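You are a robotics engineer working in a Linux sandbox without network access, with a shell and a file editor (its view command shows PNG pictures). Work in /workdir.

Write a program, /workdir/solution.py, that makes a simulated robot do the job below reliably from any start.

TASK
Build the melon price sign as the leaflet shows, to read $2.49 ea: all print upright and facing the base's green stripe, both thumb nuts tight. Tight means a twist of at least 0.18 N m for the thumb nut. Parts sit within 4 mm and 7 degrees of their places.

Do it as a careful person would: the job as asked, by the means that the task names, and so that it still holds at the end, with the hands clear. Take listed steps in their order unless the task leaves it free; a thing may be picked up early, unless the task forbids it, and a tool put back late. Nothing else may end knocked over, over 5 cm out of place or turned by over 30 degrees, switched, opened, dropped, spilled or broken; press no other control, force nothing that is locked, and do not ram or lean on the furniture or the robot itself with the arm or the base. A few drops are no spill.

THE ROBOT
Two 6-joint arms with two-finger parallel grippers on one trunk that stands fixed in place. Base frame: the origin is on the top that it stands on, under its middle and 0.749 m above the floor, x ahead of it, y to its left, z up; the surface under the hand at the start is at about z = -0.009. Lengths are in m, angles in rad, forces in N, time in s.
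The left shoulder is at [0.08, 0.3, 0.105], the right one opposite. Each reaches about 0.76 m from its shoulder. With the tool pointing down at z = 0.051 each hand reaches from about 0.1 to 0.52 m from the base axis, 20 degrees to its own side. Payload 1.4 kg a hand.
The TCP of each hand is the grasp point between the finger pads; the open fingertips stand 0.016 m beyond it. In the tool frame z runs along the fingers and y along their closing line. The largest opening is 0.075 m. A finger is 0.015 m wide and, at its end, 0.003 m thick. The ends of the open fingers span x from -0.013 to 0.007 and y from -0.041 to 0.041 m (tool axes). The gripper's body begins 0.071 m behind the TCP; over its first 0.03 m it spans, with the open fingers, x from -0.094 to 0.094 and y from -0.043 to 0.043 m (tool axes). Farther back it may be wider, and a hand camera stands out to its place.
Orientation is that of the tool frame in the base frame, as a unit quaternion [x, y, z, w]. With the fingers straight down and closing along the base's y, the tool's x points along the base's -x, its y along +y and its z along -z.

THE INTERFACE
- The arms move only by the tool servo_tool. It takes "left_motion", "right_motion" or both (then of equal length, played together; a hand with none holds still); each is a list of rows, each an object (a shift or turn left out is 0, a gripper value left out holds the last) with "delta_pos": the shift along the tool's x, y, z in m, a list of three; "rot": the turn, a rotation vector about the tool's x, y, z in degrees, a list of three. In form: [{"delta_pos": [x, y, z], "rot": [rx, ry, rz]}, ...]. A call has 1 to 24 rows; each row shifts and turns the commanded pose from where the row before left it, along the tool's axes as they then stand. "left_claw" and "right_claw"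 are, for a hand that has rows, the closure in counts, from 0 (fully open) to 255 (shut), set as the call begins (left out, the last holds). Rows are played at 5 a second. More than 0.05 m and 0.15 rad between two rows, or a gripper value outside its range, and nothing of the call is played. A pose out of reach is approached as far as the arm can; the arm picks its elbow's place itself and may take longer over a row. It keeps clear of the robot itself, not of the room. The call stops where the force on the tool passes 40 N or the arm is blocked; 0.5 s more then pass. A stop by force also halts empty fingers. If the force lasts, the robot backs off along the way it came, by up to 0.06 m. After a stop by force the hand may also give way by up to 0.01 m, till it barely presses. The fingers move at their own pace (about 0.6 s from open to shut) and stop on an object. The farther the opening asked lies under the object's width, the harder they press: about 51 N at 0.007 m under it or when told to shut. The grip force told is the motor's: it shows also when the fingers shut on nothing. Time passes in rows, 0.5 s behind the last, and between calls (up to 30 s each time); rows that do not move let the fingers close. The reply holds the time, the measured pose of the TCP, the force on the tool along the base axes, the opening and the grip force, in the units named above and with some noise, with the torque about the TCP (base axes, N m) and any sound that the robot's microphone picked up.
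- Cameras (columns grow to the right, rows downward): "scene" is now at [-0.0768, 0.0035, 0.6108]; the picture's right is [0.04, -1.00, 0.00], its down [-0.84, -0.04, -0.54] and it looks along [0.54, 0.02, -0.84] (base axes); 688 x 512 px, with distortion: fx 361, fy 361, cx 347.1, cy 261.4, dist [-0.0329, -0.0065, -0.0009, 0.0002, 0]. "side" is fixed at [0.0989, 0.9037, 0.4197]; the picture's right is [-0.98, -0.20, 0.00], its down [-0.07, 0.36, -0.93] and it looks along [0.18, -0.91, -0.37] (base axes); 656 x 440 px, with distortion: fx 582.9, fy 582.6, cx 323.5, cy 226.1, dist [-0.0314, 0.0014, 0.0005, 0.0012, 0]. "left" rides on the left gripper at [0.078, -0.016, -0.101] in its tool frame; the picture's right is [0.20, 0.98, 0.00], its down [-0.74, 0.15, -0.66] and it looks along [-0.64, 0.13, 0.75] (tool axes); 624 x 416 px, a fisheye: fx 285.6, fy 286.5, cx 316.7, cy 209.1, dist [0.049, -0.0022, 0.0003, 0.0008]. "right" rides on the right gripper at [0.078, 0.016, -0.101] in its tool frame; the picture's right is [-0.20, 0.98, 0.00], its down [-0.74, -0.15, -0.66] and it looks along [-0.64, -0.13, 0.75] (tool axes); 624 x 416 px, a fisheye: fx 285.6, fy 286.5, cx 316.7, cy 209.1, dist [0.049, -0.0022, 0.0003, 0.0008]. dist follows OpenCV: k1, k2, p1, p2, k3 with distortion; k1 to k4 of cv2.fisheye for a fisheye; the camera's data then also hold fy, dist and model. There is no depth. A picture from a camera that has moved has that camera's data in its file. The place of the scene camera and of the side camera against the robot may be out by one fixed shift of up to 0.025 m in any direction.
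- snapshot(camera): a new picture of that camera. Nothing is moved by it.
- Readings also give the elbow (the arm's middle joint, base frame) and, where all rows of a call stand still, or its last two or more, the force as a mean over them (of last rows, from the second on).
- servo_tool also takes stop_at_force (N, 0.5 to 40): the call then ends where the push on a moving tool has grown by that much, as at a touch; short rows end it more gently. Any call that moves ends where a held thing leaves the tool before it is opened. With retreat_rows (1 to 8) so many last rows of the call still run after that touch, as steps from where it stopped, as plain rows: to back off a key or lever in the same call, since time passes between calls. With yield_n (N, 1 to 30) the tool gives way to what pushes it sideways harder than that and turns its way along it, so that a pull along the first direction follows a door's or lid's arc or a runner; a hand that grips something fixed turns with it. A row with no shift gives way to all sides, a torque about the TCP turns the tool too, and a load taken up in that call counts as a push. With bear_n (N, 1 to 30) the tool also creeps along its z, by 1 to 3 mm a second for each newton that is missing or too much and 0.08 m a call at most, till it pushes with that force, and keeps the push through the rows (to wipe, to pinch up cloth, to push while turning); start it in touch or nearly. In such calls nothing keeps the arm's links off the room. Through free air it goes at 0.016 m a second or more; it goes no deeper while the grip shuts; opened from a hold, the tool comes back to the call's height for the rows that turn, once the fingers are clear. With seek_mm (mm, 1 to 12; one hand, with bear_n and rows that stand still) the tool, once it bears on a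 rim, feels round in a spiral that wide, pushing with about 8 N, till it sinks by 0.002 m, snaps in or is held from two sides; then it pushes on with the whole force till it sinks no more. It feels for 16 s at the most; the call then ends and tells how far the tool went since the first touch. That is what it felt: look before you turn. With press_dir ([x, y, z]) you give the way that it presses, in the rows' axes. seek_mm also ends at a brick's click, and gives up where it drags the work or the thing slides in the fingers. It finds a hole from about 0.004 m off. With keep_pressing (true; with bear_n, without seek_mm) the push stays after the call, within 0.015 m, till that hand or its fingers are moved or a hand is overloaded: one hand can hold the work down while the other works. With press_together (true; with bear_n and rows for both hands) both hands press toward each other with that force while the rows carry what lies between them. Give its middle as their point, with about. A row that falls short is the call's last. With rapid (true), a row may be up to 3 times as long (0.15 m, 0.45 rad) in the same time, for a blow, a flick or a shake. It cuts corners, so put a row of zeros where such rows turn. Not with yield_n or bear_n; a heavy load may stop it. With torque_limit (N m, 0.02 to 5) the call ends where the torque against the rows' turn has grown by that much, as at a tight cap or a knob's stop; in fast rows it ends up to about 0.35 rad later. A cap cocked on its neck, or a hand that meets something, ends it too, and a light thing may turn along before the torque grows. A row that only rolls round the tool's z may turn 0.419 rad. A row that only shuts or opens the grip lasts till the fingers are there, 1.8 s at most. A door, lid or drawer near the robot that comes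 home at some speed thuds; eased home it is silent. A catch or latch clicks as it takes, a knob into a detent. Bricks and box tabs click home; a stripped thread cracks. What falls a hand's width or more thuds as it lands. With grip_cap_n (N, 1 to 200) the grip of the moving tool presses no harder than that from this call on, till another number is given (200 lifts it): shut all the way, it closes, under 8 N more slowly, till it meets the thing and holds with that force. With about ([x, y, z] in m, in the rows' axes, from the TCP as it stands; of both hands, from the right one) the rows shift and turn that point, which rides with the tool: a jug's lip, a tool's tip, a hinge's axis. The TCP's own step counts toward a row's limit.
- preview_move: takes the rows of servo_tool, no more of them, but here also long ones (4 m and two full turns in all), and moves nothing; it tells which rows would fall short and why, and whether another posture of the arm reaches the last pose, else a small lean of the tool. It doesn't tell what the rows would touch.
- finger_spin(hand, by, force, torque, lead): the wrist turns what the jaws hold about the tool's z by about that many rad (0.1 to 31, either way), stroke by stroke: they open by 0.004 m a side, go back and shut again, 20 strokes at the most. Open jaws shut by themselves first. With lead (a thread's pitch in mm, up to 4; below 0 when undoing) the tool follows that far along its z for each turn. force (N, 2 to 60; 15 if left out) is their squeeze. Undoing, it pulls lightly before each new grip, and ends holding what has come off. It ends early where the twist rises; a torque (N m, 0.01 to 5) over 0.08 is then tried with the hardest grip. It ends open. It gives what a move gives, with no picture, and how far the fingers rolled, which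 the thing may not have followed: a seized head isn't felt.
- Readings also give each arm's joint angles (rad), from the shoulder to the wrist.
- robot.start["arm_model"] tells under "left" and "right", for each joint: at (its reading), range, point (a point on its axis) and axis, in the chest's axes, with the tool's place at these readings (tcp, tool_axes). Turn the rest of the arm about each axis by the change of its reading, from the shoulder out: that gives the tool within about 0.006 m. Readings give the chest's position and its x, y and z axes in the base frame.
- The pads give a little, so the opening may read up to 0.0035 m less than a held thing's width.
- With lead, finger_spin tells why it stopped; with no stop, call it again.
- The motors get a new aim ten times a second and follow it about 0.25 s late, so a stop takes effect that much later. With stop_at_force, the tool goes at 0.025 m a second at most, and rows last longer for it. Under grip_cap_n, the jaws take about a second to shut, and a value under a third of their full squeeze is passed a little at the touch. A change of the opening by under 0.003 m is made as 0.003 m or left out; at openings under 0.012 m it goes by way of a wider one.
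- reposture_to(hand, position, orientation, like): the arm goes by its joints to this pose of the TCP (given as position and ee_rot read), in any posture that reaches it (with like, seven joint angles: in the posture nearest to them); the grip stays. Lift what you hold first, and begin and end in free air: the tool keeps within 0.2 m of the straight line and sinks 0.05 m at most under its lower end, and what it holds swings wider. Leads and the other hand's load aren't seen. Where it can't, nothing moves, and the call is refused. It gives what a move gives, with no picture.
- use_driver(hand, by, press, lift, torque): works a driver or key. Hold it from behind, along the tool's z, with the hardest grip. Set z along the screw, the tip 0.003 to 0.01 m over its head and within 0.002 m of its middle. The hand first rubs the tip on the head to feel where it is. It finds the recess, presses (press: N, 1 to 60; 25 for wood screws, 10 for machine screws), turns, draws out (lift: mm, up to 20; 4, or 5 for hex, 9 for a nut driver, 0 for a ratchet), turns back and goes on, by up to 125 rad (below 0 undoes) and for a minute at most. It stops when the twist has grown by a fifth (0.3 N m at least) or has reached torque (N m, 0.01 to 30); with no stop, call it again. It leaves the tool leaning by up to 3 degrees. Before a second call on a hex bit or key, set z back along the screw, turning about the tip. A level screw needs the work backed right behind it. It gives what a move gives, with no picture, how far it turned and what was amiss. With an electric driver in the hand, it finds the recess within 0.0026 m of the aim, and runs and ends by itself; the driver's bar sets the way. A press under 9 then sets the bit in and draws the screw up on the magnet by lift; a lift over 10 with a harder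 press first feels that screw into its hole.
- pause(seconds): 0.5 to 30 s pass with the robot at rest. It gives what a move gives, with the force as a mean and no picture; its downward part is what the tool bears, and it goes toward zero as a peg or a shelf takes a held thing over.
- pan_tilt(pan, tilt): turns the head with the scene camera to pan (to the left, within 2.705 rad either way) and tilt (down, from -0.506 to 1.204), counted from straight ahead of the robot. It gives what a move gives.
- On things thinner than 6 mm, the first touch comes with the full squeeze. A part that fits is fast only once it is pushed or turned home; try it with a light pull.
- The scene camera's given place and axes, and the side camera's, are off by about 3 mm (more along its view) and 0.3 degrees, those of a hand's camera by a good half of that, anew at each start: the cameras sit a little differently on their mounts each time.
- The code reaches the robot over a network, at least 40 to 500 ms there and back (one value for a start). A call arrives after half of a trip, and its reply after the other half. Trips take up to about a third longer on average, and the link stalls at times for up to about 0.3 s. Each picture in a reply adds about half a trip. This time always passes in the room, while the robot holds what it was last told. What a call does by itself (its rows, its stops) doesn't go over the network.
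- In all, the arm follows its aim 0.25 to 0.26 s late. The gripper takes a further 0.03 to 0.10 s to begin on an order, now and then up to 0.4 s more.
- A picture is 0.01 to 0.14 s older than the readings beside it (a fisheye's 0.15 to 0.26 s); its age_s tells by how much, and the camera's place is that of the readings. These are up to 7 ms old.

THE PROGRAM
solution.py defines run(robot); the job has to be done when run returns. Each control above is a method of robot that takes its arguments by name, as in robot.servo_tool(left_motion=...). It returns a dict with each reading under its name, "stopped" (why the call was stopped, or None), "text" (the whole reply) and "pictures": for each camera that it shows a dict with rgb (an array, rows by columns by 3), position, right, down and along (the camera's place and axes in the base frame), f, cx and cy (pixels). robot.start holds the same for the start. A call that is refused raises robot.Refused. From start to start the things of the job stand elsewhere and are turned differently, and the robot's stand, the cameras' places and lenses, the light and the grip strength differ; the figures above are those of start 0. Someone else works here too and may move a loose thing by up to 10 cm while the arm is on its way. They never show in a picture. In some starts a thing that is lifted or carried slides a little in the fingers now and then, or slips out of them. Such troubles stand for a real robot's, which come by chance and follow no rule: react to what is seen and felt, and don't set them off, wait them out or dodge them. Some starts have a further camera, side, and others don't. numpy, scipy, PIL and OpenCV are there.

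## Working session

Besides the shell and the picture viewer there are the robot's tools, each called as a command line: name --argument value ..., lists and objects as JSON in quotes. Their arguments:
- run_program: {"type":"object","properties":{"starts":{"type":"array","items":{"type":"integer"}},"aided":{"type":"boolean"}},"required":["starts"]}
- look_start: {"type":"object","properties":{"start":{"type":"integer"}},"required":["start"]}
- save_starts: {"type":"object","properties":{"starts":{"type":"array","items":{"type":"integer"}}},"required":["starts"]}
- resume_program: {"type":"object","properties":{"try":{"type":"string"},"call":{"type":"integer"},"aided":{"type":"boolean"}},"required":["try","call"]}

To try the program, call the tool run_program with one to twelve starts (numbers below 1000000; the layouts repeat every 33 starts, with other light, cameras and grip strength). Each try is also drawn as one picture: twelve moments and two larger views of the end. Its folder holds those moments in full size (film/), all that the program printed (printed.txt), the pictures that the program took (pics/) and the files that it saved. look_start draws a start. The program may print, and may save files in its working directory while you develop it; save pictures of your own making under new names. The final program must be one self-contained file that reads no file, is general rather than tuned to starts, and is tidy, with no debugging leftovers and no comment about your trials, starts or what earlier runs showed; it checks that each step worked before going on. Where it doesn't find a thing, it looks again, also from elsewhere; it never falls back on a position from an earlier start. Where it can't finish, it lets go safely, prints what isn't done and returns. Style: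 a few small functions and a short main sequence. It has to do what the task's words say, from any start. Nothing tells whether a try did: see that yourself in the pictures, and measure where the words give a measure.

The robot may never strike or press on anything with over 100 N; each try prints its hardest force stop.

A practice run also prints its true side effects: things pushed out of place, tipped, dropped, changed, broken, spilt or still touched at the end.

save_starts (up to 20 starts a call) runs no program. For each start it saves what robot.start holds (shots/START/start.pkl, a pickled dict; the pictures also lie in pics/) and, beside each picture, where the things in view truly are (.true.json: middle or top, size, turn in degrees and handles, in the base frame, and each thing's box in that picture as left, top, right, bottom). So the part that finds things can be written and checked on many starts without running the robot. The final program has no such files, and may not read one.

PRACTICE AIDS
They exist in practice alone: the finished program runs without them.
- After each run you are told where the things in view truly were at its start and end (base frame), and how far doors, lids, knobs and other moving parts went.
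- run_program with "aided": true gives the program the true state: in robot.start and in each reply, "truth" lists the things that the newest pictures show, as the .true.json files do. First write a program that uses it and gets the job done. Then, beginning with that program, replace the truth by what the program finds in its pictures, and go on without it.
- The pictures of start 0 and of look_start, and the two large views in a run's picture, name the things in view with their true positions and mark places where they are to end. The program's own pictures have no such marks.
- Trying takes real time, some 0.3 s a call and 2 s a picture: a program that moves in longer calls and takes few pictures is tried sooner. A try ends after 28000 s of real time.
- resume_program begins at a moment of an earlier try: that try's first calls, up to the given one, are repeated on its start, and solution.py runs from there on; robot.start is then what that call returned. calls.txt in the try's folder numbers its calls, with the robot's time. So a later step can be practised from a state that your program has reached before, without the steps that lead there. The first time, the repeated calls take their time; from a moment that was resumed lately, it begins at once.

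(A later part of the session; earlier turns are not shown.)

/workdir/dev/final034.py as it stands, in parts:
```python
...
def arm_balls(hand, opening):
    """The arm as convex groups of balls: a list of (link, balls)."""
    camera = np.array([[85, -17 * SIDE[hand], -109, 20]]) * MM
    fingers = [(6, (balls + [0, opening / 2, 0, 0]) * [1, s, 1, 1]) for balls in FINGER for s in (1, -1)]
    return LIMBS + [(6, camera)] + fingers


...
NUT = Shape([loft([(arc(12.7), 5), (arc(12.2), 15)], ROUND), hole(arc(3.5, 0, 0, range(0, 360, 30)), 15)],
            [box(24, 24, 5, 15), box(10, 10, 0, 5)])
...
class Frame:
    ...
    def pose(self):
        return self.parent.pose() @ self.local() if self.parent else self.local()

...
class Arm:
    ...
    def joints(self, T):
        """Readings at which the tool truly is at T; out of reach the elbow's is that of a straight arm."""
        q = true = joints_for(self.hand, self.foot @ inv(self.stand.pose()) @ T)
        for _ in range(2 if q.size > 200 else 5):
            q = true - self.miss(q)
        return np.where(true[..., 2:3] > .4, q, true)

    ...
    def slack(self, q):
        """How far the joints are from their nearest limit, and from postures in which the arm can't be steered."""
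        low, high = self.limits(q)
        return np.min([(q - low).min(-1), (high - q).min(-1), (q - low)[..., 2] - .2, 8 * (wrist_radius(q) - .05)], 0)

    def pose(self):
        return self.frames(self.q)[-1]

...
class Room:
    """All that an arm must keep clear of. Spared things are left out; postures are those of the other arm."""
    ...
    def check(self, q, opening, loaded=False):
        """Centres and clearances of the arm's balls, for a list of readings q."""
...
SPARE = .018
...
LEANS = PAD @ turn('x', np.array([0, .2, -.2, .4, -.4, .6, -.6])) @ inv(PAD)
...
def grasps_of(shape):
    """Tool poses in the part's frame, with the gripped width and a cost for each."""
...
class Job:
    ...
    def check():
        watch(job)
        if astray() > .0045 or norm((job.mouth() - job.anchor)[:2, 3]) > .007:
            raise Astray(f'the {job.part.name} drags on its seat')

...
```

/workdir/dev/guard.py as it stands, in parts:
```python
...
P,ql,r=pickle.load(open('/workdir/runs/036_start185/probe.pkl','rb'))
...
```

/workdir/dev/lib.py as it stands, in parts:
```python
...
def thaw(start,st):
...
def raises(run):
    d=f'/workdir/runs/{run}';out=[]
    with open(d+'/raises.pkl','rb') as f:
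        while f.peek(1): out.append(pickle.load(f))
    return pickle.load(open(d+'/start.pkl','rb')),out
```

```bash
cd /workdir; cat src/c_belief.py; cat src/a_geom.py
```

```text
# ---------------------------------------------------------------- what is where

class Setback(Exception):
    """A step did not work out and may be tried again."""


class Astray(Setback):
    """Something is not where it was thought to be."""


class Belief:
    """One Gaussian over all uncertain numbers: arm calibration, lenses, poses of things."""

    def __init__(self):
        self.mean, self.cov = np.zeros(0), np.zeros((0, 0))

    def add(self, sigma):
        at = np.arange(len(sigma)) + len(self.mean)
        self.mean, self.cov = np.pad(self.mean, (0, len(at))), np.pad(self.cov, (0, len(at)))
        self.blur(at, np.diag(sigma))
        return at

    def root(self):
        return np.linalg.cholesky(self.cov + 1e-13 * np.eye(len(self.cov)))

    def impose(self, row, excess, sigma):
        """Takes in that a combination of the numbers is too high by the excess, give or take sigma."""
        gain = self.cov @ row / (row @ self.cov @ row + sigma ** 2)
        self.mean, self.cov = self.mean - gain * excess, self.cov - np.outer(gain, row @ self.cov)

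    def blur(self, at, noise, keep=1.):
        """Lets the numbers fade to the share keep and adds the columns of noise as new doubt."""
        scale = np.ones(len(self.mean))
        scale[at] = keep
        self.mean, self.cov = self.mean * scale, self.cov * np.outer(scale, scale)
        self.cov[np.ix_(at, at)] += noise @ noise.T


def doubt(shifts, turns, frame=np.eye(4)):
    """Pose noise in mm and degrees along the axes of a frame."""
    return adjoint(frame) * np.r_[np.multiply(shifts, [MM] * 3), np.multiply(turns, [PI / 180] * 3)]


class Frame:
    """An uncertain pose that rides on its parent."""

    def __init__(self, belief, parent, local, noise):
        self.belief, self.at = belief, belief.add([0] * 6)
        self.attach(parent, local, noise)

    def attach(self, parent, local, noise):
        self.parent, self.rest = parent, local
        self.belief.blur(self.at, noise, keep=0)

    def loosen(self, noise):
        self.belief.blur(self.at, noise)

    def local(self):
        return self.rest @ twist(self.belief.mean[self.at])

    def pose(self):
        return self.parent.pose() @ self.local() if self.parent else self.local()

    def sway(self):
        """The twist of this frame in the room per unit of each uncertain number."""
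        J = self.parent.sway() if self.parent else np.zeros((6, len(self.belief.mean)))
        J[:, self.at] = adjoint(self.pose())
        return J


class Thing(Frame):
    def __init__(self, cell, name, shape, parent, local, noise):
        super().__init__(cell.belief, parent, local, noise)
        self.cell, self.name, self.shape = cell, name, shape
        self.homes, self.fallen, self.unread = [], False, (-1, 1) * (shape is BASE)
        cell.things[name] = self

    def root(self):
        """The thing on the table or in a hand that carries this one."""
        return self.parent.root() if isinstance(self.parent, Thing) else self

    def lost(self):
        return self.middle()[2] < -1

    def middle(self):
        return (self.pose() @ [0, 0, self.shape.size[2] / 2, 1])[:3]

    def reverse(self, axis):
        """Takes the thing to be turned by half a turn about its middle."""
        T = shift(z=self.shape.size[2] / 2) @ turn(axis, PI) @ shift(z=-self.shape.size[2] / 2)
        self.attach(self.parent, self.local() @ T, adjoint(T) @ self.belief.root()[self.at])

    def drift(self, mm, degrees, pose=None, askew=False):
        """Doubt about a thing that may have been pushed along the table, or may even lie askew."""
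        size, middle = self.shape.size, shift(z=self.shape.size[2] / 2)
        if askew:
            return doubt(.7 * mm, np.degrees(mm * MM / np.sqrt(size @ size - size ** 2)), middle)
        middle[:3, :3] = (self.pose() if pose is None else pose)[:3, :3].T
        return doubt([mm, mm, 0], [0, 0, max(degrees, mm * self.fallen * .06 / size.max())], middle)

    def slide(self, mm, degrees):
        """Doubt about a held thing that may have slid and turned between the pads."""
        by_edges = self.shape.size[1] < .01 and abs(self.local()[1, 1]) < .5
        turns = degrees * np.array([.3, 3, .3] if by_edges else [.1, 1, .1])
        return doubt([mm, mm / 20, mm], turns, inv(self.local()) @ PAD)

    def play(self):
        """Doubt about a part that sits loosely in its seat, or in its holder."""
        if self.shape.size[0] > .1:
            return doubt([.7, .7, .2], [3 if self.root().shape is PANEL_HOLDER else .2 if self.shape is BAR else .5, .1, .2])
        return doubt([.4, .4, .1], [3 if self.shape.size[1] < .01 else .4, .4, 1.5])

    def solids(self):
        """Its boxes as (pose, half size)."""
        boxes = self.shape.boxes
        return list(zip(self.pose() @ shift(*boxes[:, :3].T), boxes[:, 3:]))


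MASSES = np.array([[0, 0, 0, 0], [0, 0, .13, 1.24], [.12, 0, .055, .85], [.05, 0, -.055, .46],
                   [0, 0, 0, .35], [-.005, 0, -.04, .5]])
OFFSET = np.array([.005, .008, .009, .05, .04, .055])
LEVERS = np.array([[0, 0, 0, .24, 0, 0], [0, 0, 0, 0, -.166, .044], [0] * 6])
WOBBLE = np.array([.0015, .0007, .0008, .0015, .0018, .002])
PLAY = np.array([.0027, .0002, 0, .0015, .0025, .0005])
SAG = np.array([0, .001, .0012, .008, .012, 0])
FRICTION = np.radians([.2, .47, .38, .3, .27, .28])
STILL = {'delta_pos': [0, 0, 0]}


def friction(q):
    """By how much each joint trails its command; the shoulder's friction grows as the arm reaches out."""
    return FRICTION * np.clip(1 + np.sin(q) * [0, .8, 0, 0, 0, 0], .6, 1.4)


class Arm:
    """One arm: its readings, its commanded pose, and the errors between readings and truth."""

    def __init__(self, cell, hand):
        self.cell, self.hand, belief, start = cell, hand, cell.belief, cell.robot.start
        self.foot = shift(.06, .3 * SIDE[hand])
        self.stand = Frame(belief, None, self.foot @ turn('y', -.015), doubt(1.5, [.25, .4, .2]))
        self.at = belief.add(np.r_[np.zeros(6), WOBBLE, PLAY / 2, SAG / 2, .005, .005, .003])
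        belief.blur(np.r_[self.at[:6], self.at[24:]], np.r_[np.eye(6), LEVERS] * OFFSET)
        belief.mean[self.at[12:24]] = np.r_[PLAY, SAG]
        self.q, self.lash, self.bias = np.zeros((3, 6))
        self.read(start)
        self.aim, self.aim_doubt = links(hand, self.q)[-1], np.zeros((6, 6))
        self.camera = Frame(belief, self, inv(self.aim) @ camera_pose(start['pictures'][hand]),
                            doubt([1.3, 1.3, 2], .2))
        self.lens = belief.add([.003, .8, .8])

    def read(self, reply):
        a, s = reply[self.hand + '_joint angles'], SIDE[self.hand]
        frames = links(self.hand, np.array([-s * a[0], a[1], a[3], a[4], s * (a[5] - PI / 2), s * a[6]]))
        frames[-1][:3, 3] = reply[self.hand + '_position']
        step = joints_for(self.hand, frames[-1]) - self.q
        self.q = self.q + step
        self.opening = reply[self.hand + '_grip_width']
        self.push, self.torque = reply[self.hand + '_contact_force'][2], reply[self.hand + '_wrist_torque'][2]
        self.lash = np.clip(self.lash - step / .003, -1, 1)
        centres = np.array([apply(T, m[:3])[0] for T, m in zip(frames, MASSES)])
        load = np.array([np.cross(MASSES[j:, 3] @ (centres[j:] - frames[j][:3, 3]), -9.8 * UP)
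                         @ frames[j][:3, AXES[j]] for j in range(6)])
        self.bend = np.hstack([np.eye(6), np.eye(6), np.diag(np.clip(40 * load + self.lash, -1, 1)), np.diag(load)])
        self.wobble(min(1, norm(step) / .5))

    def wobble(self, share):
        """A move renews this share of the errors that differ from one posture to the next."""
        self.cell.belief.blur(self.at[6:12], np.diag(WOBBLE) * (share + .2 * (share > .002)) ** .5, (1 - share) ** .5)

    def loosen(self, noise):
        self.cell.belief.blur(self.at[6:12], noise)

    def miss(self, q):
        """What the true joint angles have over the readings q."""
        errors = self.cell.belief.mean[self.at]
        return self.bend @ errors[:24] + joints_per_shift(self.hand, q, errors[24:]) @ errors[24:]

    def frames(self, q):
        """True link frames at the readings q."""
        root = self.stand.pose() @ inv(self.foot)
        return [root @ T for T in links(self.hand, q + self.miss(q))]

    def joints(self, T):
        """Readings at which the tool truly is at T; out of reach the elbow's is that of a straight arm."""
        q = true = joints_for(self.hand, self.foot @ inv(self.stand.pose()) @ T)
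        for _ in range(2 if q.size > 200 else 5):
            q = true - self.miss(q)
        return np.where(true[..., 2:3] > .4, q, true)

    def limits(self, q):
        """The range of the readings near q; the true joints must keep within theirs too."""
        miss = self.miss(q)
        return LOW - np.minimum(miss, 0), HIGH - np.maximum(miss, 0)

    def clip(self, q):
        return np.clip(q, *self.limits(q))

    def slack(self, q):
        """How far the joints are from their nearest limit, and from postures in which the arm can't be steered."""
        low, high = self.limits(q)
        return np.min([(q - low).min(-1), (high - q).min(-1), (q - low)[..., 2] - .2, 8 * (wrist_radius(q) - .05)], 0)

    def pose(self):
        return self.frames(self.q)[-1]

    def sway(self):
        J, rates = self.stand.sway(), joints_per_shift(self.hand, self.q, self.cell.belief.mean[self.at[24:]])
        J[:, self.at] = jacobian(self.frames(self.q), np.zeros(3)) @ np.c_[self.bend, rates]
        return J

    def balls(self, q, opening):
        """Groups of (centres in the room, radii)."""
        frames = self.frames(q)
        return [(apply(frames[link], balls[:, :3]), balls[:, 3]) for link, balls in arm_balls(self.hand, opening)]

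    def other(self):
        return next(arm for arm in self.cell.arms if arm is not self)

    def held(self):
        return next((thing for thing in self.cell.things.values() if thing.parent is self), None)

    def play(self, rows, **options):
        """Runs rows; tells whether they were all played in full."""
        for i in range(0, len(rows), 24):
            reply = self.cell.robot.servo_tool(**{self.hand + '_motion': rows[i:i + 24]}, **options)
            self.cell.read(reply)
            if reply['stopped'] or 'out of reach' in reply['text']:
                self.aim = links(self.hand, self.q - friction(self.q) * self.lash * (not reply['stopped']))[-1]
                self.aim_doubt = np.eye(6) * (0 if reply['stopped'] else .02) ** 2
                if reply['stopped'] and 'torque' not in reply['stopped']:
                    self.other().aim = links(self.other().hand, self.other().q)[-1]
                    raise Setback(reply['stopped'])
                return False
        return True

    def drive(self, path, pace=1., **options):
        """Commands straight joint moves through the points of a path; tells whether they were played in full."""
        rows, here = [], self.q
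        for goal in map(self.clip, path):
            begin = joints_for(self.hand, self.aim)
            probe = links(self.hand, np.linspace(begin, goal, 9))[-1]
            steps = np.array([untwist(step) for step in inv(probe[:-1]) @ probe[1:]])
            count = 8 * max(norm(steps[:, :3], axis=1).max() / .04, norm(steps[:, 3:], axis=1).max() / .14) / pace
            for T in links(self.hand, np.linspace(begin, goal, int(count) + 2)[1:])[-1]:
                step, self.aim = untwist(inv(self.aim) @ T), T
                rows.append({'delta_pos': step[:3].tolist(), 'rot': np.degrees(step[3:]).tolist()})
            rows += [STILL] * int(count * pace > 1)
        played = self.play(rows, **options)
        lag = untwist(inv(self.aim) @ links(self.hand, self.q)[-1])
        if norm(lag[:3]) > .06 * max(norm((self.aim - self.foot)[:2, 3]), .5) or norm(lag[3:]) > .2:
            if path[-1] is not here:
                self.drive([self.q])
            self.aim = links(self.hand, self.q)[-1] if path[-1] is here else self.aim
            self.aim_doubt = np.eye(6) * .02 ** 2
            raise Setback(f'the {self.hand} arm is held back')
        return played

    def trim_aim(self):
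        """Corrects the commanded pose, which the robot never tells, by where the arm has come to rest in free air."""
        frames = links(self.hand, self.q)
        H, noise = inv(jacobian(frames, np.zeros(3))), doubt(1, .12, frames[-1])
        spread = self.aim_doubt + noise @ noise.T
        gain = spread @ H.T @ inv(H @ spread @ H.T + .008 ** 2 * np.eye(6))
        self.aim = twist(gain @ (self.q - friction(self.q) * self.lash / 2 - joints_for(self.hand, self.aim))) @ self.aim
        self.aim_doubt = spread - gain @ H @ spread

    def grip(self, opening, wait=2):
        """Sets the fingers; if a stop cuts that short, it asks once more."""
        claw = {self.hand + '_claw': int(np.clip(round(255 * (1 - opening / .075)), 0, 255))}
        try:
            self.play([STILL] * wait, **claw)
        except Setback:
            self.play([STILL] * wait, **claw)


class Cell:
    """The robot and all that is known of the table in front of it."""

    def __init__(self, robot):
        self.robot, self.belief, self.things = robot, Belief(), {}
        self.random = np.random.default_rng(0)
        self.table = Frame(self.belief, None, shift(z=-.006), doubt([0, 0, 4], 0))
        self.arms = [Arm(self, hand) for hand in SIDE]

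    def read(self, reply):
        for arm in self.arms:
            arm.read(reply)

    def solids(self, spared):
        """Boxes of the table, the arms' foot plates and all things but the spared ones."""
        return ([(self.table.pose() @ shift(z=-.1), np.array([2, 2, .1]))]
                + [(arm.foot @ shift(z=-.008), np.array([.04, .1, .01])) for arm in self.arms]
                + [solid for thing in self.things.values() if thing not in spared for solid in thing.solids()])

    def load_of(self, thing):
        """The thing, followed by all that it carries."""
        return [thing] + [part for other in self.things.values() if other.parent is thing for part in self.load_of(other)]
"""Builds the melon price sign: tiles, posts, origin strip, name panel, cross bar, thumb nuts and toppers.

The hand cameras find the parts by colour and measure them by their edges. One running estimate holds the poses of all
things together with the errors of both arms, and every grasp and insertion is steered and checked by it.
"""
import collections
import itertools

import cv2
import numpy as np
from scipy.spatial.transform import Rotation

# ---------------------------------------------------------------- geometry

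PI, MM = np.pi, .001
norm = np.linalg.norm
inv = np.linalg.inv


def shift(x=0., y=0., z=0.):
    """Translation as a 4x4 pose; like the other helpers it takes arrays too."""
    p = np.stack(np.broadcast_arrays(x, y, z), -1)
    T = np.tile(np.eye(4), p.shape[:-1] + (1, 1))
    T[..., :3, 3] = p
    return T


def turn(axis, angle):
    """Rotation about the axis 'x', 'y' or 'z' as a 4x4 pose."""
    i, j = {'x': (1, 2), 'y': (2, 0), 'z': (0, 1)}[axis]
    T = np.tile(np.eye(4), np.shape(angle) + (1, 1))
    T[..., i, i] = T[..., j, j] = np.cos(angle)
    T[..., j, i] = np.sin(angle)
    T[..., i, j] = -T[..., j, i]
    return T


def twist(d):
    """Pose from a shift and a rotation vector."""
    T = np.eye(4)
    T[:3, 3], T[:3, :3] = d[:3], cv2.Rodrigues(np.array(d[3:], float))[0]
    return T


def untwist(T):
    return np.r_[T[:3, 3], Rotation.from_matrix(T[:3, :3]).as_rotvec()]


def adjoint(T):
    """Carries small twists from the frame T into the frame that T is given in."""
    A = np.zeros((6, 6))
    x, y, z = T[:3, 3]
    A[:3, :3] = A[3:, 3:] = T[:3, :3]
    A[:3, 3:] = np.array([[0, -z, y], [z, 0, -x], [-y, x, 0]]) @ T[:3, :3]
    return A


def apply(T, points):
    return points @ np.swapaxes(T[..., :3, :3], -1, -2) + T[..., None, :3, 3]


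# ---------------------------------------------------------------- arm kinematics

SIDE = {'left': 1, 'right': -1}
DOWN = np.diag([-1., 1, -1, 1])
PAD = shift(z=.009)
AXES = [2, 1, 1, 1, 0, 2]
LOW = np.array([-2.5, -1.5, .3, -1.53, -1.53, -2.06])
HIGH = np.array([2.5, 2.03, 3.03, 1.535, 1.53, 2.06])


def links(hand, q):
    """Frames of the six links and of the tool for joint angles q."""
    T = [shift(.06, .3 * SIDE[hand], .064) @ turn('z', q[..., 0])]
    for step in (shift(.02, 0, .041) @ turn('y', q[..., 1]),
                 shift(z=.264) @ turn('y', q[..., 2] - PI / 2),
                 shift(.245, 0, .06) @ turn('y', q[..., 3] - PI / 2),
                 shift(z=-.074) @ turn('x', q[..., 4]),
                 shift(z=-.035) @ turn('z', q[..., 5]),
                 shift(-.044, 0, -.1313) @ DOWN):
        T.append(T[-1] @ step)
    return T


def joints_for(hand, T):
    """Joint angles that put the tool at T; out of reach they lie beyond the limits."""
    wrist = (T @ [-.044, 0, -.1663, 1])[..., :3] - [.06, .3 * SIDE[hand], .105]
    pan = np.arctan2(wrist[..., 1], wrist[..., 0])
    M = turn('z', -pan) @ T @ DOWN
    pitch = np.arctan2(M[..., 0, 2], M[..., 2, 2])
    r = np.hypot(wrist[..., 0], wrist[..., 1]) - .02 + .074 * np.sin(pitch)
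    z = wrist[..., 2] + .074 * np.cos(pitch)
    upper, fore = .264, np.hypot(.245, .06)
    bend = np.arccos(np.clip((r * r + z * z - upper ** 2 - fore ** 2) / (2 * upper * fore), -1, 1))
    shoulder = np.arctan2(r, z) - np.arctan2(fore * np.sin(bend), upper + fore * np.cos(bend))
    elbow = bend + np.arctan2(.06, .245)
    return np.stack([pan, shoulder, elbow, pitch + PI - shoulder - elbow,
                     -np.arcsin(np.clip(M[..., 1, 2], -1, 1)),
                     np.arctan2(M[..., 1, 0], M[..., 1, 1])], -1)


def jacobian(frames, centre):
    """The twist of the tool about a centre per radian of each joint."""
    axes = np.stack([T[..., :3, k] for T, k in zip(frames, AXES)], -2)
    levers = centre[..., None, :] - np.stack([T[..., :3, 3] for T in frames[:6]], -2)
    return np.swapaxes(np.concatenate([np.cross(axes, levers), axes], -1), -1, -2)


def joints_per_shift(hand, q, step):
    """Joint changes per shift of the tool along x, y and z; less where this step would take more than 0.2 rad."""
    frames = links(hand, q)
    J = jacobian(frames, frames[-1][..., :3, 3])
    rates = np.linalg.solve(np.swapaxes(J, -1, -2) @ J + .01 ** 2 * np.eye(6), np.swapaxes(J[..., :3, :], -1, -2))
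    return rates / np.maximum(1, norm(rates @ step, axis=-1) / .2)[..., None, None]


def wrist_radius(q):
    """How far the wrist is in front of the arm's upright axis; near it the arm can't be steered."""
    fore = q[..., 1] + q[..., 2]
    return .02 + .264 * np.sin(q[..., 1]) + .245 * np.sin(fore) - .06 * np.cos(fore) + .074 * np.sin(fore + q[..., 3])
```

```bash
cd /workdir; cat src/b_shapes.py; cat dev/lib.py; cat dev/hooks.py; cat mk.sh
```

```text
def beads(a, b, radius, count):
    """A row of balls (x, y, z, radius), given in mm."""
    return np.c_[np.linspace(a, b, count), np.full(count, radius)] * MM


def finger_balls(depths):
    """Balls that fill a finger at these distances from its tip."""
    radii = np.interp(depths, [0, 31, 61], [1.4, 4.5, 11])
    return np.vstack([beads((7 - r, r, 16 - d), (1.3 * r - 5 - .88 * d, r, 16 - d), r, 2 + (d > 10))
                      for d, r in zip(depths, radii)])


FINGER = [finger_balls([1.5, 7, 13, 21, 31]),
          np.vstack([finger_balls([32, 44, 58]), beads((-6, 15, -57), (-82, 14, -61), 15, 4)])]
LIMBS = [(0, beads((0, 0, -40), (15, 0, 40), 52, 3)),
         (1, beads((0, 0, 50), (0, 0, 264), 42, 5)),
         (2, beads((30, 0, 45), (190, 0, 60), 42, 4)),
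         (3, np.vstack([beads((0, 0, 0), (62, 0, -74), 42, 3), beads((0, 0, -74), (0, 0, -74), 38, 1)])),
         (6, beads((-44, 0, -115), (-44, 0, -140), 36, 2)),
         (6, np.vstack([beads((-1, y, -85), (-80, y, -88), 22, 3) for y in (-26, 26)])),
         (6, beads((-2, 0, -83), (-84, 0, -83), 13, 7)),
         (6, beads((10, 0, -115), (55, 0, -112), 16, 3))]


def arm_balls(hand, opening):
    """The arm as convex groups of balls: a list of (link, balls)."""
    camera = np.array([[85, -17 * SIDE[hand], -109, 20]]) * MM
    fingers = [(6, (balls + [0, opening / 2, 0, 0]) * [1, s, 1, 1]) for balls in FINGER for s in (1, -1)]
    return LIMBS + [(6, camera)] + fingers


# ---------------------------------------------------------------- shapes (mm)
# A part's origin is the middle of its foot; x runs along it, z up, the print faces -y.

SHARP, HOLE, ROUND = range(3)
UP = np.array([0, 0, 1.])
EDGE_NUMBERS = itertools.count()


def line(a, b, face, other_face, kind=SHARP, number=None):
    """Samples of an edge: point, step to the next, the two face normals, kind, edge number."""
    a, b = np.array(a, float) * MM, np.array(b, float) * MM
    n = max(1, round(norm(b - a) / .0015))
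    rest = np.r_[(b - a) / n, face, other_face, kind, next(EDGE_NUMBERS) if number is None else number]
    return np.c_[a + (np.arange(n)[:, None] + .5) / n * (b - a), np.tile(rest, (n, 1))]


def rect(w, d, x=0, y=0):
    return [(x + i * w / 2, y + j * d / 2) for i, j in ((-1, -1), (1, -1), (1, 1), (-1, 1))]


def arc(r, x=0, y=0, angles=range(0, 360, 20)):
    return [(x + r * np.cos(t), y + r * np.sin(t)) for t in np.radians(angles)]


def loft(rings, kind=SHARP, foot=True):
    """Edges of a solid through rings (anticlockwise outline, height) with equally many corners."""
    rings = np.array([np.c_[outline, [z] * len(outline)] for outline, z in rings], float)
    nexts = np.roll(rings, -1, 1)
    faces = np.cross(nexts[1:] - rings[:-1], rings[1:] - nexts[:-1])
    faces = np.r_[[0 * rings[0] - UP], faces / norm(faces, axis=-1)[..., None], [0 * rings[0] + UP]]
    edges = []
    for k, i in np.ndindex(rings.shape[:2]):
        if (k or foot) and faces[k, i] @ faces[k + 1, i] < .99:
            edges.append(line(rings[k, i], nexts[k, i], faces[k, i], faces[k + 1, i]))
        if k:
            edges.append(line(rings[k - 1, i], rings[k, i], faces[k, i], faces[k, i - 1], kind))
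    return np.vstack(edges)


def prism(outline, low, high, kind=SHARP, foot=True):
    return loft([(outline, low), (outline, high)], kind, foot)


def hole(outline, z):
    return np.vstack([line([*a, z], [*b, z], UP, UP, HOLE) for a, b in zip(outline, outline[1:] + outline[:1])])


def moved(edges, rotation):
    return np.c_[apply(rotation, edges[:, :12].reshape(-1, 3)).reshape(-1, 12), edges[:, 12:]]


def cutout(outline):
    """Edges of a standing 4 mm sheet."""
    return moved(prism(outline, -2, 2, ROUND), turn('x', PI / 2))


def silhouette(edges):
    """The edges of a dark thing, which show only against what is behind it."""
    return np.c_[edges[:, :12], np.full(len(edges), ROUND), edges[:, 13]]


def box(w, d, low, high, x=0, y=0):
    return np.array([x, y, (low + high) / 2, w / 2, d / 2, (high - low) / 2]) * MM


class Shape:
    """Edges to look for, and boxes (middle, half size) that hide and obstruct."""

    def __init__(self, edges, boxes):
        self.edges, self.boxes = np.vstack(edges), np.array(boxes)
        self.size = np.ptp(self.edges[:, :3], axis=0)
        cells = np.unique(np.round(self.edges[:, :3] / .012), axis=0, return_index=True)[1]
        self.points = self.edges[cells, :3]


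def block(w, d, h, holes=()):
    return Shape([prism(rect(w, d), 0, h)] + [hole(outline, h) for outline in holes], [box(w, d, 0, h)])


def plate(w, d, h, lead_in):
    return Shape([loft([(rect(w - 4, d / 2), 0), (rect(w, d), lead_in), (rect(w, d), h)])], [box(w, d, 0, h)])


def post_shape():
    def grooved(half):
        return [(-12, -9), (12, -9), (12, -half), (5, -half), (5, half), (12, half), (12, 9), (-12, 9)]

    lower = loft([(rect(19, 13), 0), (rect(24, 18), 4), (rect(24, 18), 76.5)])
    stud = [(arc(r, STUD, 0, range(0, 360, 30)), z) for r, z in ((3, 143), (3, 165.5), (2, 167))]
    return Shape([lower[lower[:, 2] < .0764], loft(stud, ROUND, foot=False),
                  loft([(grooved(2.65), 76.5), (grooved(2.65), 139), (grooved(4.6), 143)], foot=False)],
                 [box(24, 18, 0, 76.5), box(17, 18, 0, 143, -3.5), box(5.5, 5.5, 143, 167, STUD)]
                 + [box(24, d, 0, h, 0, s * (9 - d / 2)) for s in (-1, 1) for d, h in ((6.3, 139), (4.4, 143))])


def star_outline():
    rays = [arc(24 if angle % 30 else 28, 0, 39.5, [angle])[0] for angle in range(-60, 241, 15)]
    return [(-12, 0), (12, 0)] + rays


FINGER_OUTLINE = np.array([(7, 59.2, -45), (7, 46.4, -15), (7, 40, 16), (7, 37.5, 16), (-4.9, 37.5, 16),
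                           (-23.8, 37.8, -6), (-45.7, 39.5, -30)])
OPEN_FINGERS = Shape([line(a * [1, s, 1], b * [1, s, 1], UP, -UP)
                      for a, b in zip(FINGER_OUTLINE, FINGER_OUTLINE[1:]) for s in (1, -1)], [])
STUD = -3
BASE = block(274, 90, 24, [rect(38.6, 6.7, 41 * i) for i in range(-2, 3)] + [rect(25.2, 19.5, x) for x in (-116, 116)])
TILE = plate(37, 5, 68, 3)
POST = post_shape()
STRIP = plate(220.4, 4, 18, 2)
PANEL = plate(220.4, 4, 47, 2)
BAR = block(268, 20, 12, [outline for s in (-1, 1) for outline in (arc(4.2, 119 * s), rect(25.2, 5.2, 45 * s))])
NUT = Shape([loft([(arc(12.7), 5), (arc(12.2), 15)], ROUND), hole(arc(3.5, 0, 0, range(0, 360, 30)), 15)],
            [box(24, 24, 5, 15), box(10, 10, 0, 5)])
RIND = hole(arc(27, 0, 44, range(180, 361, 20)) + arc(29.3, 0, 44, range(360, 179, -20)), 2)
SLICE = silhouette(cutout([(-12, 0), (12, 0)] + arc(32, 0, 44, np.r_[-68:1:17, 180:249:17])))
MELON = Shape([SLICE, moved(RIND, turn('x', PI / 2))], [box(64, 4, 18, 44), box(24, 4, 0, 18)])
STAR = Shape([cutout(star_outline())], [box(54, 4, 15, 67), box(24, 4, 0, 15)])
TILE_HOLDER = Shape([prism(rect(220, 110), 0, 17.7), prism(rect(220, 41, 0, 34.5), 17.7, 50, foot=False)],
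                    [box(220, 110, 0, 17.7), box(220, 41, 0, 50, 0, 34.5)])
POST_HOLDER = block(280, 60, 24)
PANEL_HOLDER = block(170, 90, 14)
LEAFLET = Shape([moved(prism(rect(420, 315, 0, 157.5), -1, 0), turn('x', 1.))],
                [box(420, 200 - y, 0, 1.56 * y + 45, 0, 100 + y / 2) for y in range(0, 160, 30)])
WALL = Shape([line((0, 0, 0), (1, 0, 0), -UP, -UP)], [box(3000, 100, 0, 1000, 0, 50)])
import os; os.environ['OMP_NUM_THREADS']='1'; os.environ['OPENBLAS_NUM_THREADS']='1'
import sys,glob,pickle,json,time; sys.path.insert(0,'/workdir/dev')
from mont import load,truth,mont,save,crop
for _f in sorted(glob.glob('/workdir/src/*.py')): exec(compile(open(_f).read(),_f,'exec'))
np.set_printoptions(precision=2,suppress=True,linewidth=170)
cv2.setNumThreads(1)
def note(*a): pass
class Fake:
    class Refused(Exception): pass
    def __init__(s,n): s.start=load(n) if isinstance(n,int) else n
def shots(run):
    d=glob.glob(f'/workdir/runs/{run}')[0];out=[]
    with open(d+'/shots.pkl','rb') as f:
        while f.peek(1): out.append(pickle.load(f))
    files=sorted((x for x in glob.glob(d+'/pics/*.png') if not os.path.basename(x).startswith('000')),key=lambda x:int(os.path.basename(x).split('_')[0]))[-len(out):]
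    return pickle.load(open(d+'/start.pkl','rb')),[o+(f,) for o,f in zip(out,files)]
def thaw(start,st):
    n0=len(Cell(Fake(start)).belief.mean)
    if (len(st['mean'])-n0)%6==0 and not st.get('v'):
        ins=[36,75];st=dict(st,mean=np.insert(st['mean'],np.repeat(ins,3),0),cov=np.insert(np.insert(st['cov'],np.repeat(ins,3),0,0),np.repeat(ins,3),0,1),things=[t[:4]+(t[4]+6,) for t in st['things']]);Arm.wood=np.array([.2,-.3,4.8])
    cell=Cell(Fake(start));by={a.hand:a for a in cell.arms};by['table']=cell.table
    for n,s,p,rest,at in st['things']: by[n]=Thing(cell,n,globals()[s],None,rest,doubt(0,0));by[n].at=at
    for n,s,p,rest,at in st['things']: by[n].parent=by[p]
    for a,d in zip(cell.arms,st['arms']): a.__dict__.update(d);a.camera.rest=d['mount']
    cell.belief.mean,cell.belief.cov=st['mean'].copy(),st['cov'].astype(float)
    return cell
def photo_of(cell,hand,file):
    arm=cell.arms[hand=='right'];cell.robot.pause=lambda **k:None;rd=cell.read;cell.read=lambda r:None
    cell.robot.snapshot=lambda camera:{'pictures':{camera:{'rgb':cv2.imread(file)[...,::-1].copy()}}}
    p=Photo(arm);cell.read=rd;return p
def overlay(p,k=2,mask=True):
    im=(255*(p.rgb/255.)**.7).astype(np.uint8)
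    im=cv2.resize(im,None,fx=k,fy=k,interpolation=cv2.INTER_CUBIC)
    if mask: cv2.drawContours(im,[c*k for c in cv2.findContours(1-np.max([c[0] for c in p.covers],0),1,1)[0]],-1,(0,0,255))
    if p.cell.things:
        for u in p.edges(list(p.cell.things.values()))[0]:
            x,y=((u+.5)*k-.5).round().astype(int);im[y:y+2,x:x+2]=(255,0,255)
    return im
def survey_of(run):
    """A fresh cell with the survey pictures of a run."""
    start,S=shots(run);cell=Cell(Fake(start));P=[]
    for k,(h,st,tr,f) in enumerate(S[:16]):
        for a,d in zip(cell.arms,st['arms']): a.__dict__.update(d)
        P.append(photo_of(cell,h,f))
        if k<2: rd=cell.read;cell.read=lambda r:None;calibrate_camera(P.pop().arm);cell.read=rd
    return cell,P,S
def raises(run):
    d=f'/workdir/runs/{run}';out=[]
    with open(d+'/raises.pkl','rb') as f:
        while f.peek(1): out.append(pickle.load(f))
    return pickle.load(open(d+'/start.pkl','rb')),out


# ---- development hooks
import pickle, time
np.set_printoptions(precision=1, suppress=True, linewidth=200)
LOG = open('log.txt', 'w'); CELL = []; NPIC = [0]; TRUTH = {}
def note(*a):
    print('%4.0f' % (CELL[0].last['time'] if CELL else 0), *[('%.2f' % x if isinstance(x, float) else x) for x in a], file=LOG, flush=True)
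_read = Cell.read
def read_(self, reply):
    self.last = reply; CELL[:] = [self]; _read(self, reply)
Cell.read = read_
def freeze(cell):
    names = {id(a): a.hand for a in cell.arms}; names.update({id(t): n for n, t in cell.things.items()}); names[id(cell.table)] = 'table'
    shapes = {id(v): k for k, v in globals().items() if isinstance(v, Shape)}
    return dict(v=1, mean=cell.belief.mean.copy(), cov=cell.belief.cov.astype(np.float64), time=cell.last['time'], calls=cell.robot.calls,
        things=[(n, shapes[id(t.shape)], names[id(t.parent)], t.rest, t.at) for n, t in cell.things.items()],
        arms=[{k: getattr(a, k) for k in ('q', 'lash', 'bias', 'aim', 'bend', 'opening', 'wood') if hasattr(a, k)} | dict(mount=a.camera.rest) for a in cell.arms])
class Spy:
    def __init__(s, robot): s.r, s.start, s.Refused, s.calls = robot, robot.start, robot.Refused, 0
    def __getattr__(s, name):
        def call(**kw):
            r = getattr(s.r, name)(**kw); s.calls += 1
            if r.get('stopped'): note('STOP', r['stopped'])
            for l in r.get('text', '').split('\n'):
                if l.strip() and 'joints allow' not in l and not l.startswith(('time', 'left_', 'right_', 'chest', 'head ', 'taken', 'stops so far')): note(l[:200])
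            if name == 'snapshot':
                NPIC[0] += 1
                for t in r.get('truth', []): TRUTH[t['name']] = t
                with open('shots.pkl', 'ab') as f: pickle.dump((kw['camera'], freeze(CELL[0]), r.get('truth')), f)
            return r
        return call
_look = look
def look(arm, *a, **k):
    before = arm.pose(); t = time.process_time(); p = _look(arm, *a, **k)
    note('  pic', NPIC[0], arm.hand[0], untwist(inv(before) @ arm.pose())[:3] * 1000, ' '.join('%s:%d/%d' % (x.name.replace(' ', '')[-7:], p.found[x], p.expected[x]) for x in p.expected if p.expected[x] > 4 and (p.share(x) < .5 or x.parent in arm.cell.arms or x.name == 'base')))
    return p
_plan = plan
def plan(cell, job):
    t = time.process_time(); c = _plan(cell, job)
    note('PLAN', job.part.name, 'call', cell.robot.calls, [(a.hand, (G @ PAD)[[0, 2], 3].round(3).tolist(), round(np.degrees(np.arctan2(G[2, 0], -G[2, 2])))) for a, G, w in c[:1 if c[-1] is cell.table else 9]] + [('T', 0, '')] * (c[-1] is cell.table), time.process_time() - t)
    return c
def from_truth(cell):
    by = collections.defaultdict(list)
    for t in cell.robot.start['truth']: by[t['name']].append(shift(*t['centre'][:2]) @ turn('z', np.radians(t['yaw'])))
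    flat = doubt([6, 6, 0], [0, 0, 1.5])
    add = lambda n, s, T: Thing(cell, n, s, cell.table, T, flat)
    add('base', BASE, by['sign base'][0]); add('cross bar', BAR, by['cross bar'][0])
    for i in (1, 2): add(f'nut {i}', NUT, by['thumb nut'][i - 1])
    h = add('tile holder', TILE_HOLDER, by['dollar tile'][0] @ shift(.027, .035))
    for i, n in enumerate('9 $ 7 2. 5 ea 4 3.'.split()):
        Thing(cell, 'tile ' + n, TILE, h, shift((i % 4 - 1.5) * .054, *((-.035, .006) if i < 4 else (.035, .038))), doubt(.3, .5))
    h = add('post holder', POST_HOLDER, by['star topper'][0] @ shift(-.028))
    for n, s, x, z in (('post 1', POST, -.102, .005), ('post 2', POST, -.042, .005), ('star topper', STAR, .028, .015), ('melon topper', MELON, .11, .015)):
        Thing(cell, n, s, h, shift(x, 0, z), doubt(.4, .3))
    h = add('panel holder', PANEL_HOLDER, by['name panel'][0] @ shift(0, -.025))
    Thing(cell, 'name panel', PANEL, h, shift(0, .025, .004), doubt(.4, .3))
    S = by['origin strip'][0]
    if norm((inv(h.local()) @ S)[:2, 3] - [0, -.025]) < .006: Thing(cell, 'origin strip', STRIP, h, shift(0, -.025, .008), doubt(.4, .3))
    else: add('origin strip', STRIP, S)
def begin(robot):
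    st = {k: v for k, v in robot.start.items()}; pickle.dump(st, open('start.pkl', 'wb'))
    cell = Cell(Spy(robot)); cell.read(robot.start); return cell
def resume(robot, run, pic):
    """Goes on from the belief saved with a picture of an earlier try."""
    f = open(f'/workdir/runs/{run}/shots.pkl', 'rb')
    for _ in range(pic): _, st, _ = pickle.load(f)
    now = robot.start; spy = Spy(robot); spy.start = pickle.load(open(f'/workdir/runs/{run}/start.pkl', 'rb')); pickle.dump(spy.start, open('start.pkl', 'wb'))
    cell = Cell(spy); by = {a.hand: a for a in cell.arms}; by['table'] = cell.table; spy.calls = st['calls']
    for n, s, p, rest, at in st['things']: by[n] = Thing(cell, n, globals()[s], None, rest, doubt(0, 0)); by[n].at = at
    for n, s, p, rest, at in st['things']: by[n].parent = by[p]
    for a, d in zip(cell.arms, st['arms']): a.__dict__.update(d); a.camera.rest = d['mount']
    cell.belief.mean, cell.belief.cov = st['mean'], st['cov']; cell.read(robot.pause(seconds=.5))
    return cell
import traceback
_sinit = Setback.__init__
def sinit(s, *a):
    _sinit(s, *a)
    if CELL:
        note('RAISE', *a, '/'.join(f.name for f in traceback.extract_stack()[-8:-1]))
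        with open('raises.pkl', 'ab') as f: pickle.dump((a, freeze(CELL[0]), NPIC[0]), f)
Setback.__init__ = sinit
cat /workdir/src/*.py /workdir/dev/hooks.py /workdir/dev/$1.py > /workdir/solution.py
```

```bash
cd /workdir; cat dev/guard2.py; cat dev/m5.py 2>/dev/null || ls dev; ls runs | tail -20
```

```text
import sys;sys.path.insert(0,'/workdir/dev')
from guard import *
def table(T,w=.075,hand='right'):
    F=links(hand,joints_for(hand,T));G=[(apply(F[l],b[:,:3]),b[:,3]) for l,b in arm_balls(hand,w)]
    O=[G[3],joined(G[4:7]),G[7],G[8],joined(G[9:11]),joined(G[11:13])];out=[]
    for c,r in O:
        row=[ball_gaps(c,r,*G[k]).min(1) for k in(0,1)]+[ball_gaps(c,r,MAST[:,:3],MAST[:,3]).min(1)]
        for hx,hy,top in((.036,.1,.02),(.036,.04,.06)):
            o=np.abs(np.stack([c[...,0],np.abs(c[...,1]),c[...,2]],-1)-[.06,.3,top-.1])-[hx,hy,.1];row.append((norm(np.maximum(o,0),axis=-1)+np.minimum(o.max(-1),0)-r).min(1))
        out.append(row)
    return np.moveaxis(out,-1,0)*1000
def run(robot):
    cell = Cell(robot); arm = cell.arms[1]; rng = np.random.default_rng(0); out = []; t0 = time.time()
    for a in cell.arms: a.drive([np.r_[a.q[0], .1, 1.2, 1.45, 0, 0], PARK])
    cell.arms[0].drive([PARK + [1, 0, 0, 0, 0, 0]])
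    while len(out) < 700 and time.time() - t0 < 420:
        p = rng.uniform([0, -.48, 0], [.17, .36, .04]); p[1] = rng.uniform(-.45, -.15) if rng.random() < .4 else p[1]
        yaw = np.arctan2(p[1] + .3, max(p[0] - .06, .03)) + rng.uniform(-2, 2)
        T = shift(*p) @ turn('z', yaw) @ turn('y', rng.uniform(-.6, .5)) @ DOWN @ turn('x', rng.uniform(-.6, .6))
        d = np.array([abs(rng.normal()), .6 * rng.normal(), abs(rng.normal())]); d /= norm(d)
        Ts = shift(*np.outer(d, np.linspace(.11, 0, 23))) @ T; ok = arm.slack(joints_for('right', Ts)) > 0
        n = np.argmin(np.r_[ok, False])
        if n < 10: continue
        Ts = Ts[:n]; steps = [untwist(s) for s in inv(np.r_[[arm.aim], Ts[:-1]]) @ Ts]
        try: r = robot.preview_move(right_motion=[{'delta_pos': s[:3].tolist(), 'rot': np.degrees(s[3:]).tolist()} for s in steps])
        except robot.Refused as e: r = dict(text='REFUSED ' + str(e))
        out.append((Ts, r['text']))
    pickle.dump((out, cell.arms[0].q, {k: v for k, v in r.items() if k != 'truth'}), open('probe.pkl', 'wb')); print(len(out), time.time() - t0)
034_start174
034_start175
034_start176
034_start177
034_start178
034_start181
034_start182
034_start213
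035_start172
035_start174
035_start177
035_start181
035_start183
035_start184
035_start185
035_start186
035_start187
035_start189
035_start213
036_start185
```

```bash
cd /workdir/dev; cat guard.py | head -40; cat > nut184.py <<'E'
from lib import *
start,R=raises('035_start184')
for a,st,n in R: print(a,st['time'],n)
a,st,n=[r for r in R if 'no grasp' in r[0][0]][0]
cell=thaw(start,st)
for t in cell.things.values():
    T=t.pose();print(t.name,getattr(t.parent,'name',type(t.parent).__name__),T[:3,3]*1000,np.degrees(np.arctan2(T[1,0],T[0,0])))
E
python nut184.py; ls /workdir/runs/035_start184 /workdir/runs/035_start184/film
```

```text
from lib import *
import re
P,ql,r=pickle.load(open('/workdir/runs/036_start185/probe.pkl','rb'))
B=[];OK=[]
for T,t in P:
    m=re.search(r'\(row (\d+): ([^;]*); short by ([\d.]+)',t)
    if not m: OK+=list(T[-1::-4]);continue
    k=int(m[1])-1;OK+=list(T[:k][-1::-4])
    if 'body' in m[2] and k>0 and float(m[3])<.012:
        d=(T[k-1]-T[k])[:3,3];B.append(shift(*d/norm(d)*float(m[3]))@T[k])
B=np.array(B);OK=np.array(OK)
def balls(T,hand='right',w=.075):
    F=links(hand,joints_for(hand,T));G=[(apply(F[l],b[:,:3]),b[:,3]) for l,b in arm_balls(hand,w)][3:]
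    return *joined(G),np.concatenate([[i]*len(g[1]) for i,g in enumerate(G)])
if __name__=='__main__':
    print(len(B),len(OK));c,r,g=balls(OK)
    # free space map: distance from grid points to the nearest accepted ball
    from scipy.spatial import cKDTree
    ims=[]
    for z in(0,.02,.04,.06,.09,.12):
        G=np.moveaxis(np.mgrid[-.05:.2:.002,-.5:.4:.002,z:z+1e-4],0,-1)[:,:,0]
        d=np.min([cKDTree(c[:,k]).query(G)[0]-r[k] for k in range(len(r))],0);im=cv2.applyColorMap(np.uint8(np.clip(d/.05,0,1)*255),cv2.COLORMAP_JET)[...,::-1].copy();im[::25]//=2;im[:,::25]//=2
        ims.append(cv2.resize(im,None,fx=1.6,fy=1.6));cv2.putText(ims[-1],str(z),(3,190),0,.6,(255,255,255),1)
    save('g.png',mont(ims,2))
('the nut 2 is not where it was',) 2029.8 466
('no grasp for the nut 2',) 2096.7 479
('no grasp for the nut 2',) 2096.7 479
('no grasp for the nut 2',) 2195.8 494
('no grasp for the nut 2',) 2195.8 494
('no grasp for the nut 2',) 2195.8 494
('no grasp for the nut 2',) 2281.6 507
('no grasp for the nut 2',) 2281.6 507
('no grasp for the nut 2',) 2281.6 507
('no grasp for the nut 2',) 2371.9 520
base Frame [277.37 160.51  -6.78] -84.07846113631943
tile holder Frame [225.19 471.8   -6.78] -109.91995824473096
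tile 9 base [281.72 119.63   5.2 ] -83.9996293411416
tile $ base [269.17 242.06   5.22] -85.1673380286335
tile 7 tile holder [182.82 458.54  -0.51] -110.01757281470846
tile 2. base [273.23 201.75   5.23] -83.75789716670128
tile 5 tile holder [285.86 536.13  31.5 ] -109.67487330789432
tile ea base [285.75  78.85   5.21] -84.09344929964807
tile 4 base [277.39 160.29   5.22] -84.04855533881434
tile 3. tile holder [230.36 383.27  31.54] -109.89366582256521
post holder Frame [453.53 390.86  -6.78] -80.95875310646947
post 1 base [265.75 276.24  -1.74] -84.74330540573759
post 2 base [289.46  45.34  -1.81] 97.15929412928023
star topper post holder [457.26 362.6    8.36] -81.28182972046262
melon topper post holder [470.44 281.67   8.58] -80.99444917141248
panel holder Frame [ 320.45 -162.01   -6.78] 94.71146256976313
name panel base [276.74 160.45  92.23] -84.34693989971636
leaflet Frame [547.94 156.65  -6.78] -89.76993887972068
origin strip base [276.99 160.47  74.65] -84.03301265613909
cross bar base [277.63 161.37 141.35] -84.23691700078118
nut 1 post 1 [265.36 279.15 153.07] -84.74375664670634
nut 2 Frame [148.65 309.81  -6.78] -0.034713130106045015
back wall Frame [781.35  12.4   -6.78] -89.09061806201278
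side wall Frame [   8.11 -511.15   -6.78] -179.09061806204292
/workdir/runs/035_start184:
calls.txt
film
film.png
log.txt
pics
printed.txt
raises.pkl
shots.pkl
solution.py
start.pkl

/workdir/runs/035_start184/film:
00_0s.png
01_61s.png
02_146s.png
03_230s.png
04_358s.png
05_553s.png
06_854s.png
07_1052s.png
08_1295s.png
09_1608s.png
10_1980s.png
11_2372s.png
```

View /workdir/runs/035_start184/film/11_2372s.png

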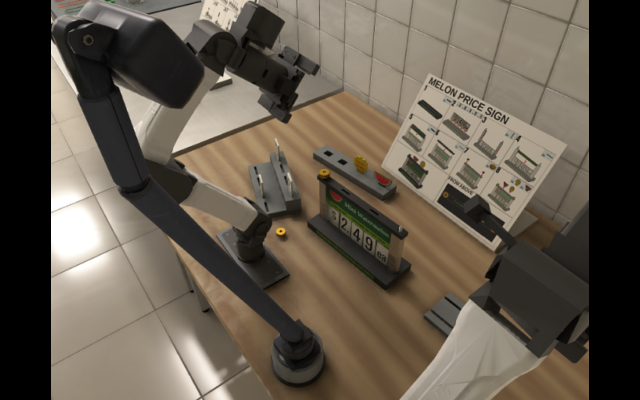

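```bash
cd /workdir/dev; cat > nut184.py <<'E'
from lib import *
start,R=raises('035_start184')
a,st,n=[r for r in R if 'no grasp' in r[0][0]][0]
cell=thaw(start,st);nut=cell.things['nut 2']
poses,widths,costs=grasps_of(NUT)
print(len(poses))
for arm in cell.arms:
    room=Room(arm,[nut],postures=[])
    for li,lean in enumerate(LEANS):
        tools=nut.pose()@poses@lean
        q=arm.joints(tools);sl=arm.slack(q);ok=sl>.025
        if not ok.any(): print(arm.hand,li,'no reach',sl.max());continue
        c,g=room.check(q[ok],widths[0]+SPARE);gm=g.min(1);k=np.argsort(-gm)[:3]
        print(arm.hand,li,ok.sum(),[(round(gm[i]*1000,1),int(g[i].argmin()),c[i,g[i].argmin()].round(3).tolist(),round(sl[ok][i],2),round(np.degrees(np.arccos(-tools[ok][i][2,2])))) for i in k])
print([len(b) for l,b in arm_balls('left',.04)])
E
python nut184.py
```

```text
1440
left 0 627 [(np.float64(-2.0), 31, [0.134, 0.296, 0.151], np.float64(0.45), 40), (np.float64(-3.1), 83, [0.132, 0.197, 0.005], np.float64(0.46), 40), (np.float64(-4.0), 80, [0.12, 0.261, 0.055], np.float64(0.45), 35)]
left 1 626 [(np.float64(-7.6), 70, [0.179, 0.2, 0.001], np.float64(0.45), 41), (np.float64(-7.9), 17, [0.176, 0.426, 0.051], np.float64(0.4), 32), (np.float64(-7.9), 17, [0.176, 0.426, 0.053], np.float64(0.41), 32)]
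left 2 626 [(np.float64(-4.7), 18, [0.144, 0.32, 0.101], np.float64(0.43), 12), (np.float64(-4.9), 18, [0.144, 0.32, 0.103], np.float64(0.44), 12), (np.float64(-5.6), 83, [0.213, 0.391, 0.053], np.float64(0.44), 15)]
left 3 606 [(np.float64(-1.6), 32, [0.158, 0.327, -0.01], np.float64(0.42), 23), (np.float64(-1.6), 32, [0.159, 0.326, -0.011], np.float64(0.42), 25), (np.float64(-1.6), 32, [0.168, 0.311, -0.009], np.float64(0.06), 37)]
left 4 608 [(np.float64(-1.6), 45, [0.168, 0.308, -0.008], np.float64(0.34), 23), (np.float64(-1.6), 45, [0.168, 0.309, -0.008], np.float64(0.33), 23), (np.float64(-1.6), 45, [0.168, 0.309, -0.01], np.float64(0.34), 23)]
left 5 636 [(np.float64(-2.3), 38, [0.164, 0.29, -0.006], np.float64(0.33), 39), (np.float64(-2.7), 38, [0.164, 0.29, -0.008], np.float64(0.34), 39), (np.float64(-2.7), 38, [0.165, 0.291, -0.007], np.float64(0.34), 42)]
left 6 627 [(np.float64(-4.5), 66, [0.114, 0.342, 0.06], np.float64(0.3), 35), (np.float64(-4.8), 69, [0.106, 0.358, 0.078], np.float64(0.29), 35), (np.float64(-5.1), 66, [0.11, 0.345, 0.058], np.float64(0.31), 36)]
right 0 108 [(np.float64(-17.9), 70, [0.121, 0.287, 0.114], np.float64(0.48), 52), (np.float64(-18.2), 70, [0.121, 0.287, 0.112], np.float64(0.49), 52), (np.float64(-20.0), 31, [0.202, 0.184, -0.047], np.float64(0.7), 75)]
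right 1 108 [(np.float64(-20.0), 31, [0.132, 0.174, -0.049], np.float64(0.77), 75), (np.float64(-20.0), 31, [0.13, 0.182, -0.065], np.float64(0.52), 83), (np.float64(-20.0), 31, [0.09, 0.206, -0.081], np.float64(0.32), 90)]
right 2 104 [(np.float64(-10.1), 70, [0.13, 0.296, 0.117], np.float64(0.58), 53), (np.float64(-10.4), 70, [0.13, 0.296, 0.115], np.float64(0.58), 53), (np.float64(-11.9), 70, [0.127, 0.31, 0.118], np.float64(0.25), 46)]
right 3 145 [(np.float64(-19.0), 31, [0.252, 0.206, 0.018], np.float64(0.31), 49), (np.float64(-20.0), 31, [0.146, 0.191, -0.081], np.float64(0.31), 90), (np.float64(-20.0), 31, [0.252, 0.206, 0.016], np.float64(0.31), 49)]
right 4 146 [(np.float64(-1.6), 45, [0.168, 0.311, -0.01], np.float64(0.2), 45), (np.float64(-1.6), 45, [0.169, 0.312, -0.01], np.float64(0.47), 49), (np.float64(-1.6), 45, [0.169, 0.312, -0.008], np.float64(0.46), 49)]
right 5 207 [(np.float64(-18.4), 31, [0.235, 0.192, 0.019], np.float64(0.74), 51), (np.float64(-20.0), 31, [0.27, 0.229, 0.017], np.float64(0.36), 51), (np.float64(-20.0), 31, [0.235, 0.192, -0.01], np.float64(0.83), 60)]
right 6 205 [(np.float64(-2.0), 47, [0.168, 0.305, -0.007], np.float64(0.72), 54), (np.float64(-2.1), 47, [0.153, 0.29, -0.01], np.float64(0.24), 36), (np.float64(-2.1), 47, [0.168, 0.304, -0.009], np.float64(0.57), 51)]
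[3, 5, 4, 4, 2, 6, 7, 3, 1, 13, 13, 13, 13]
```

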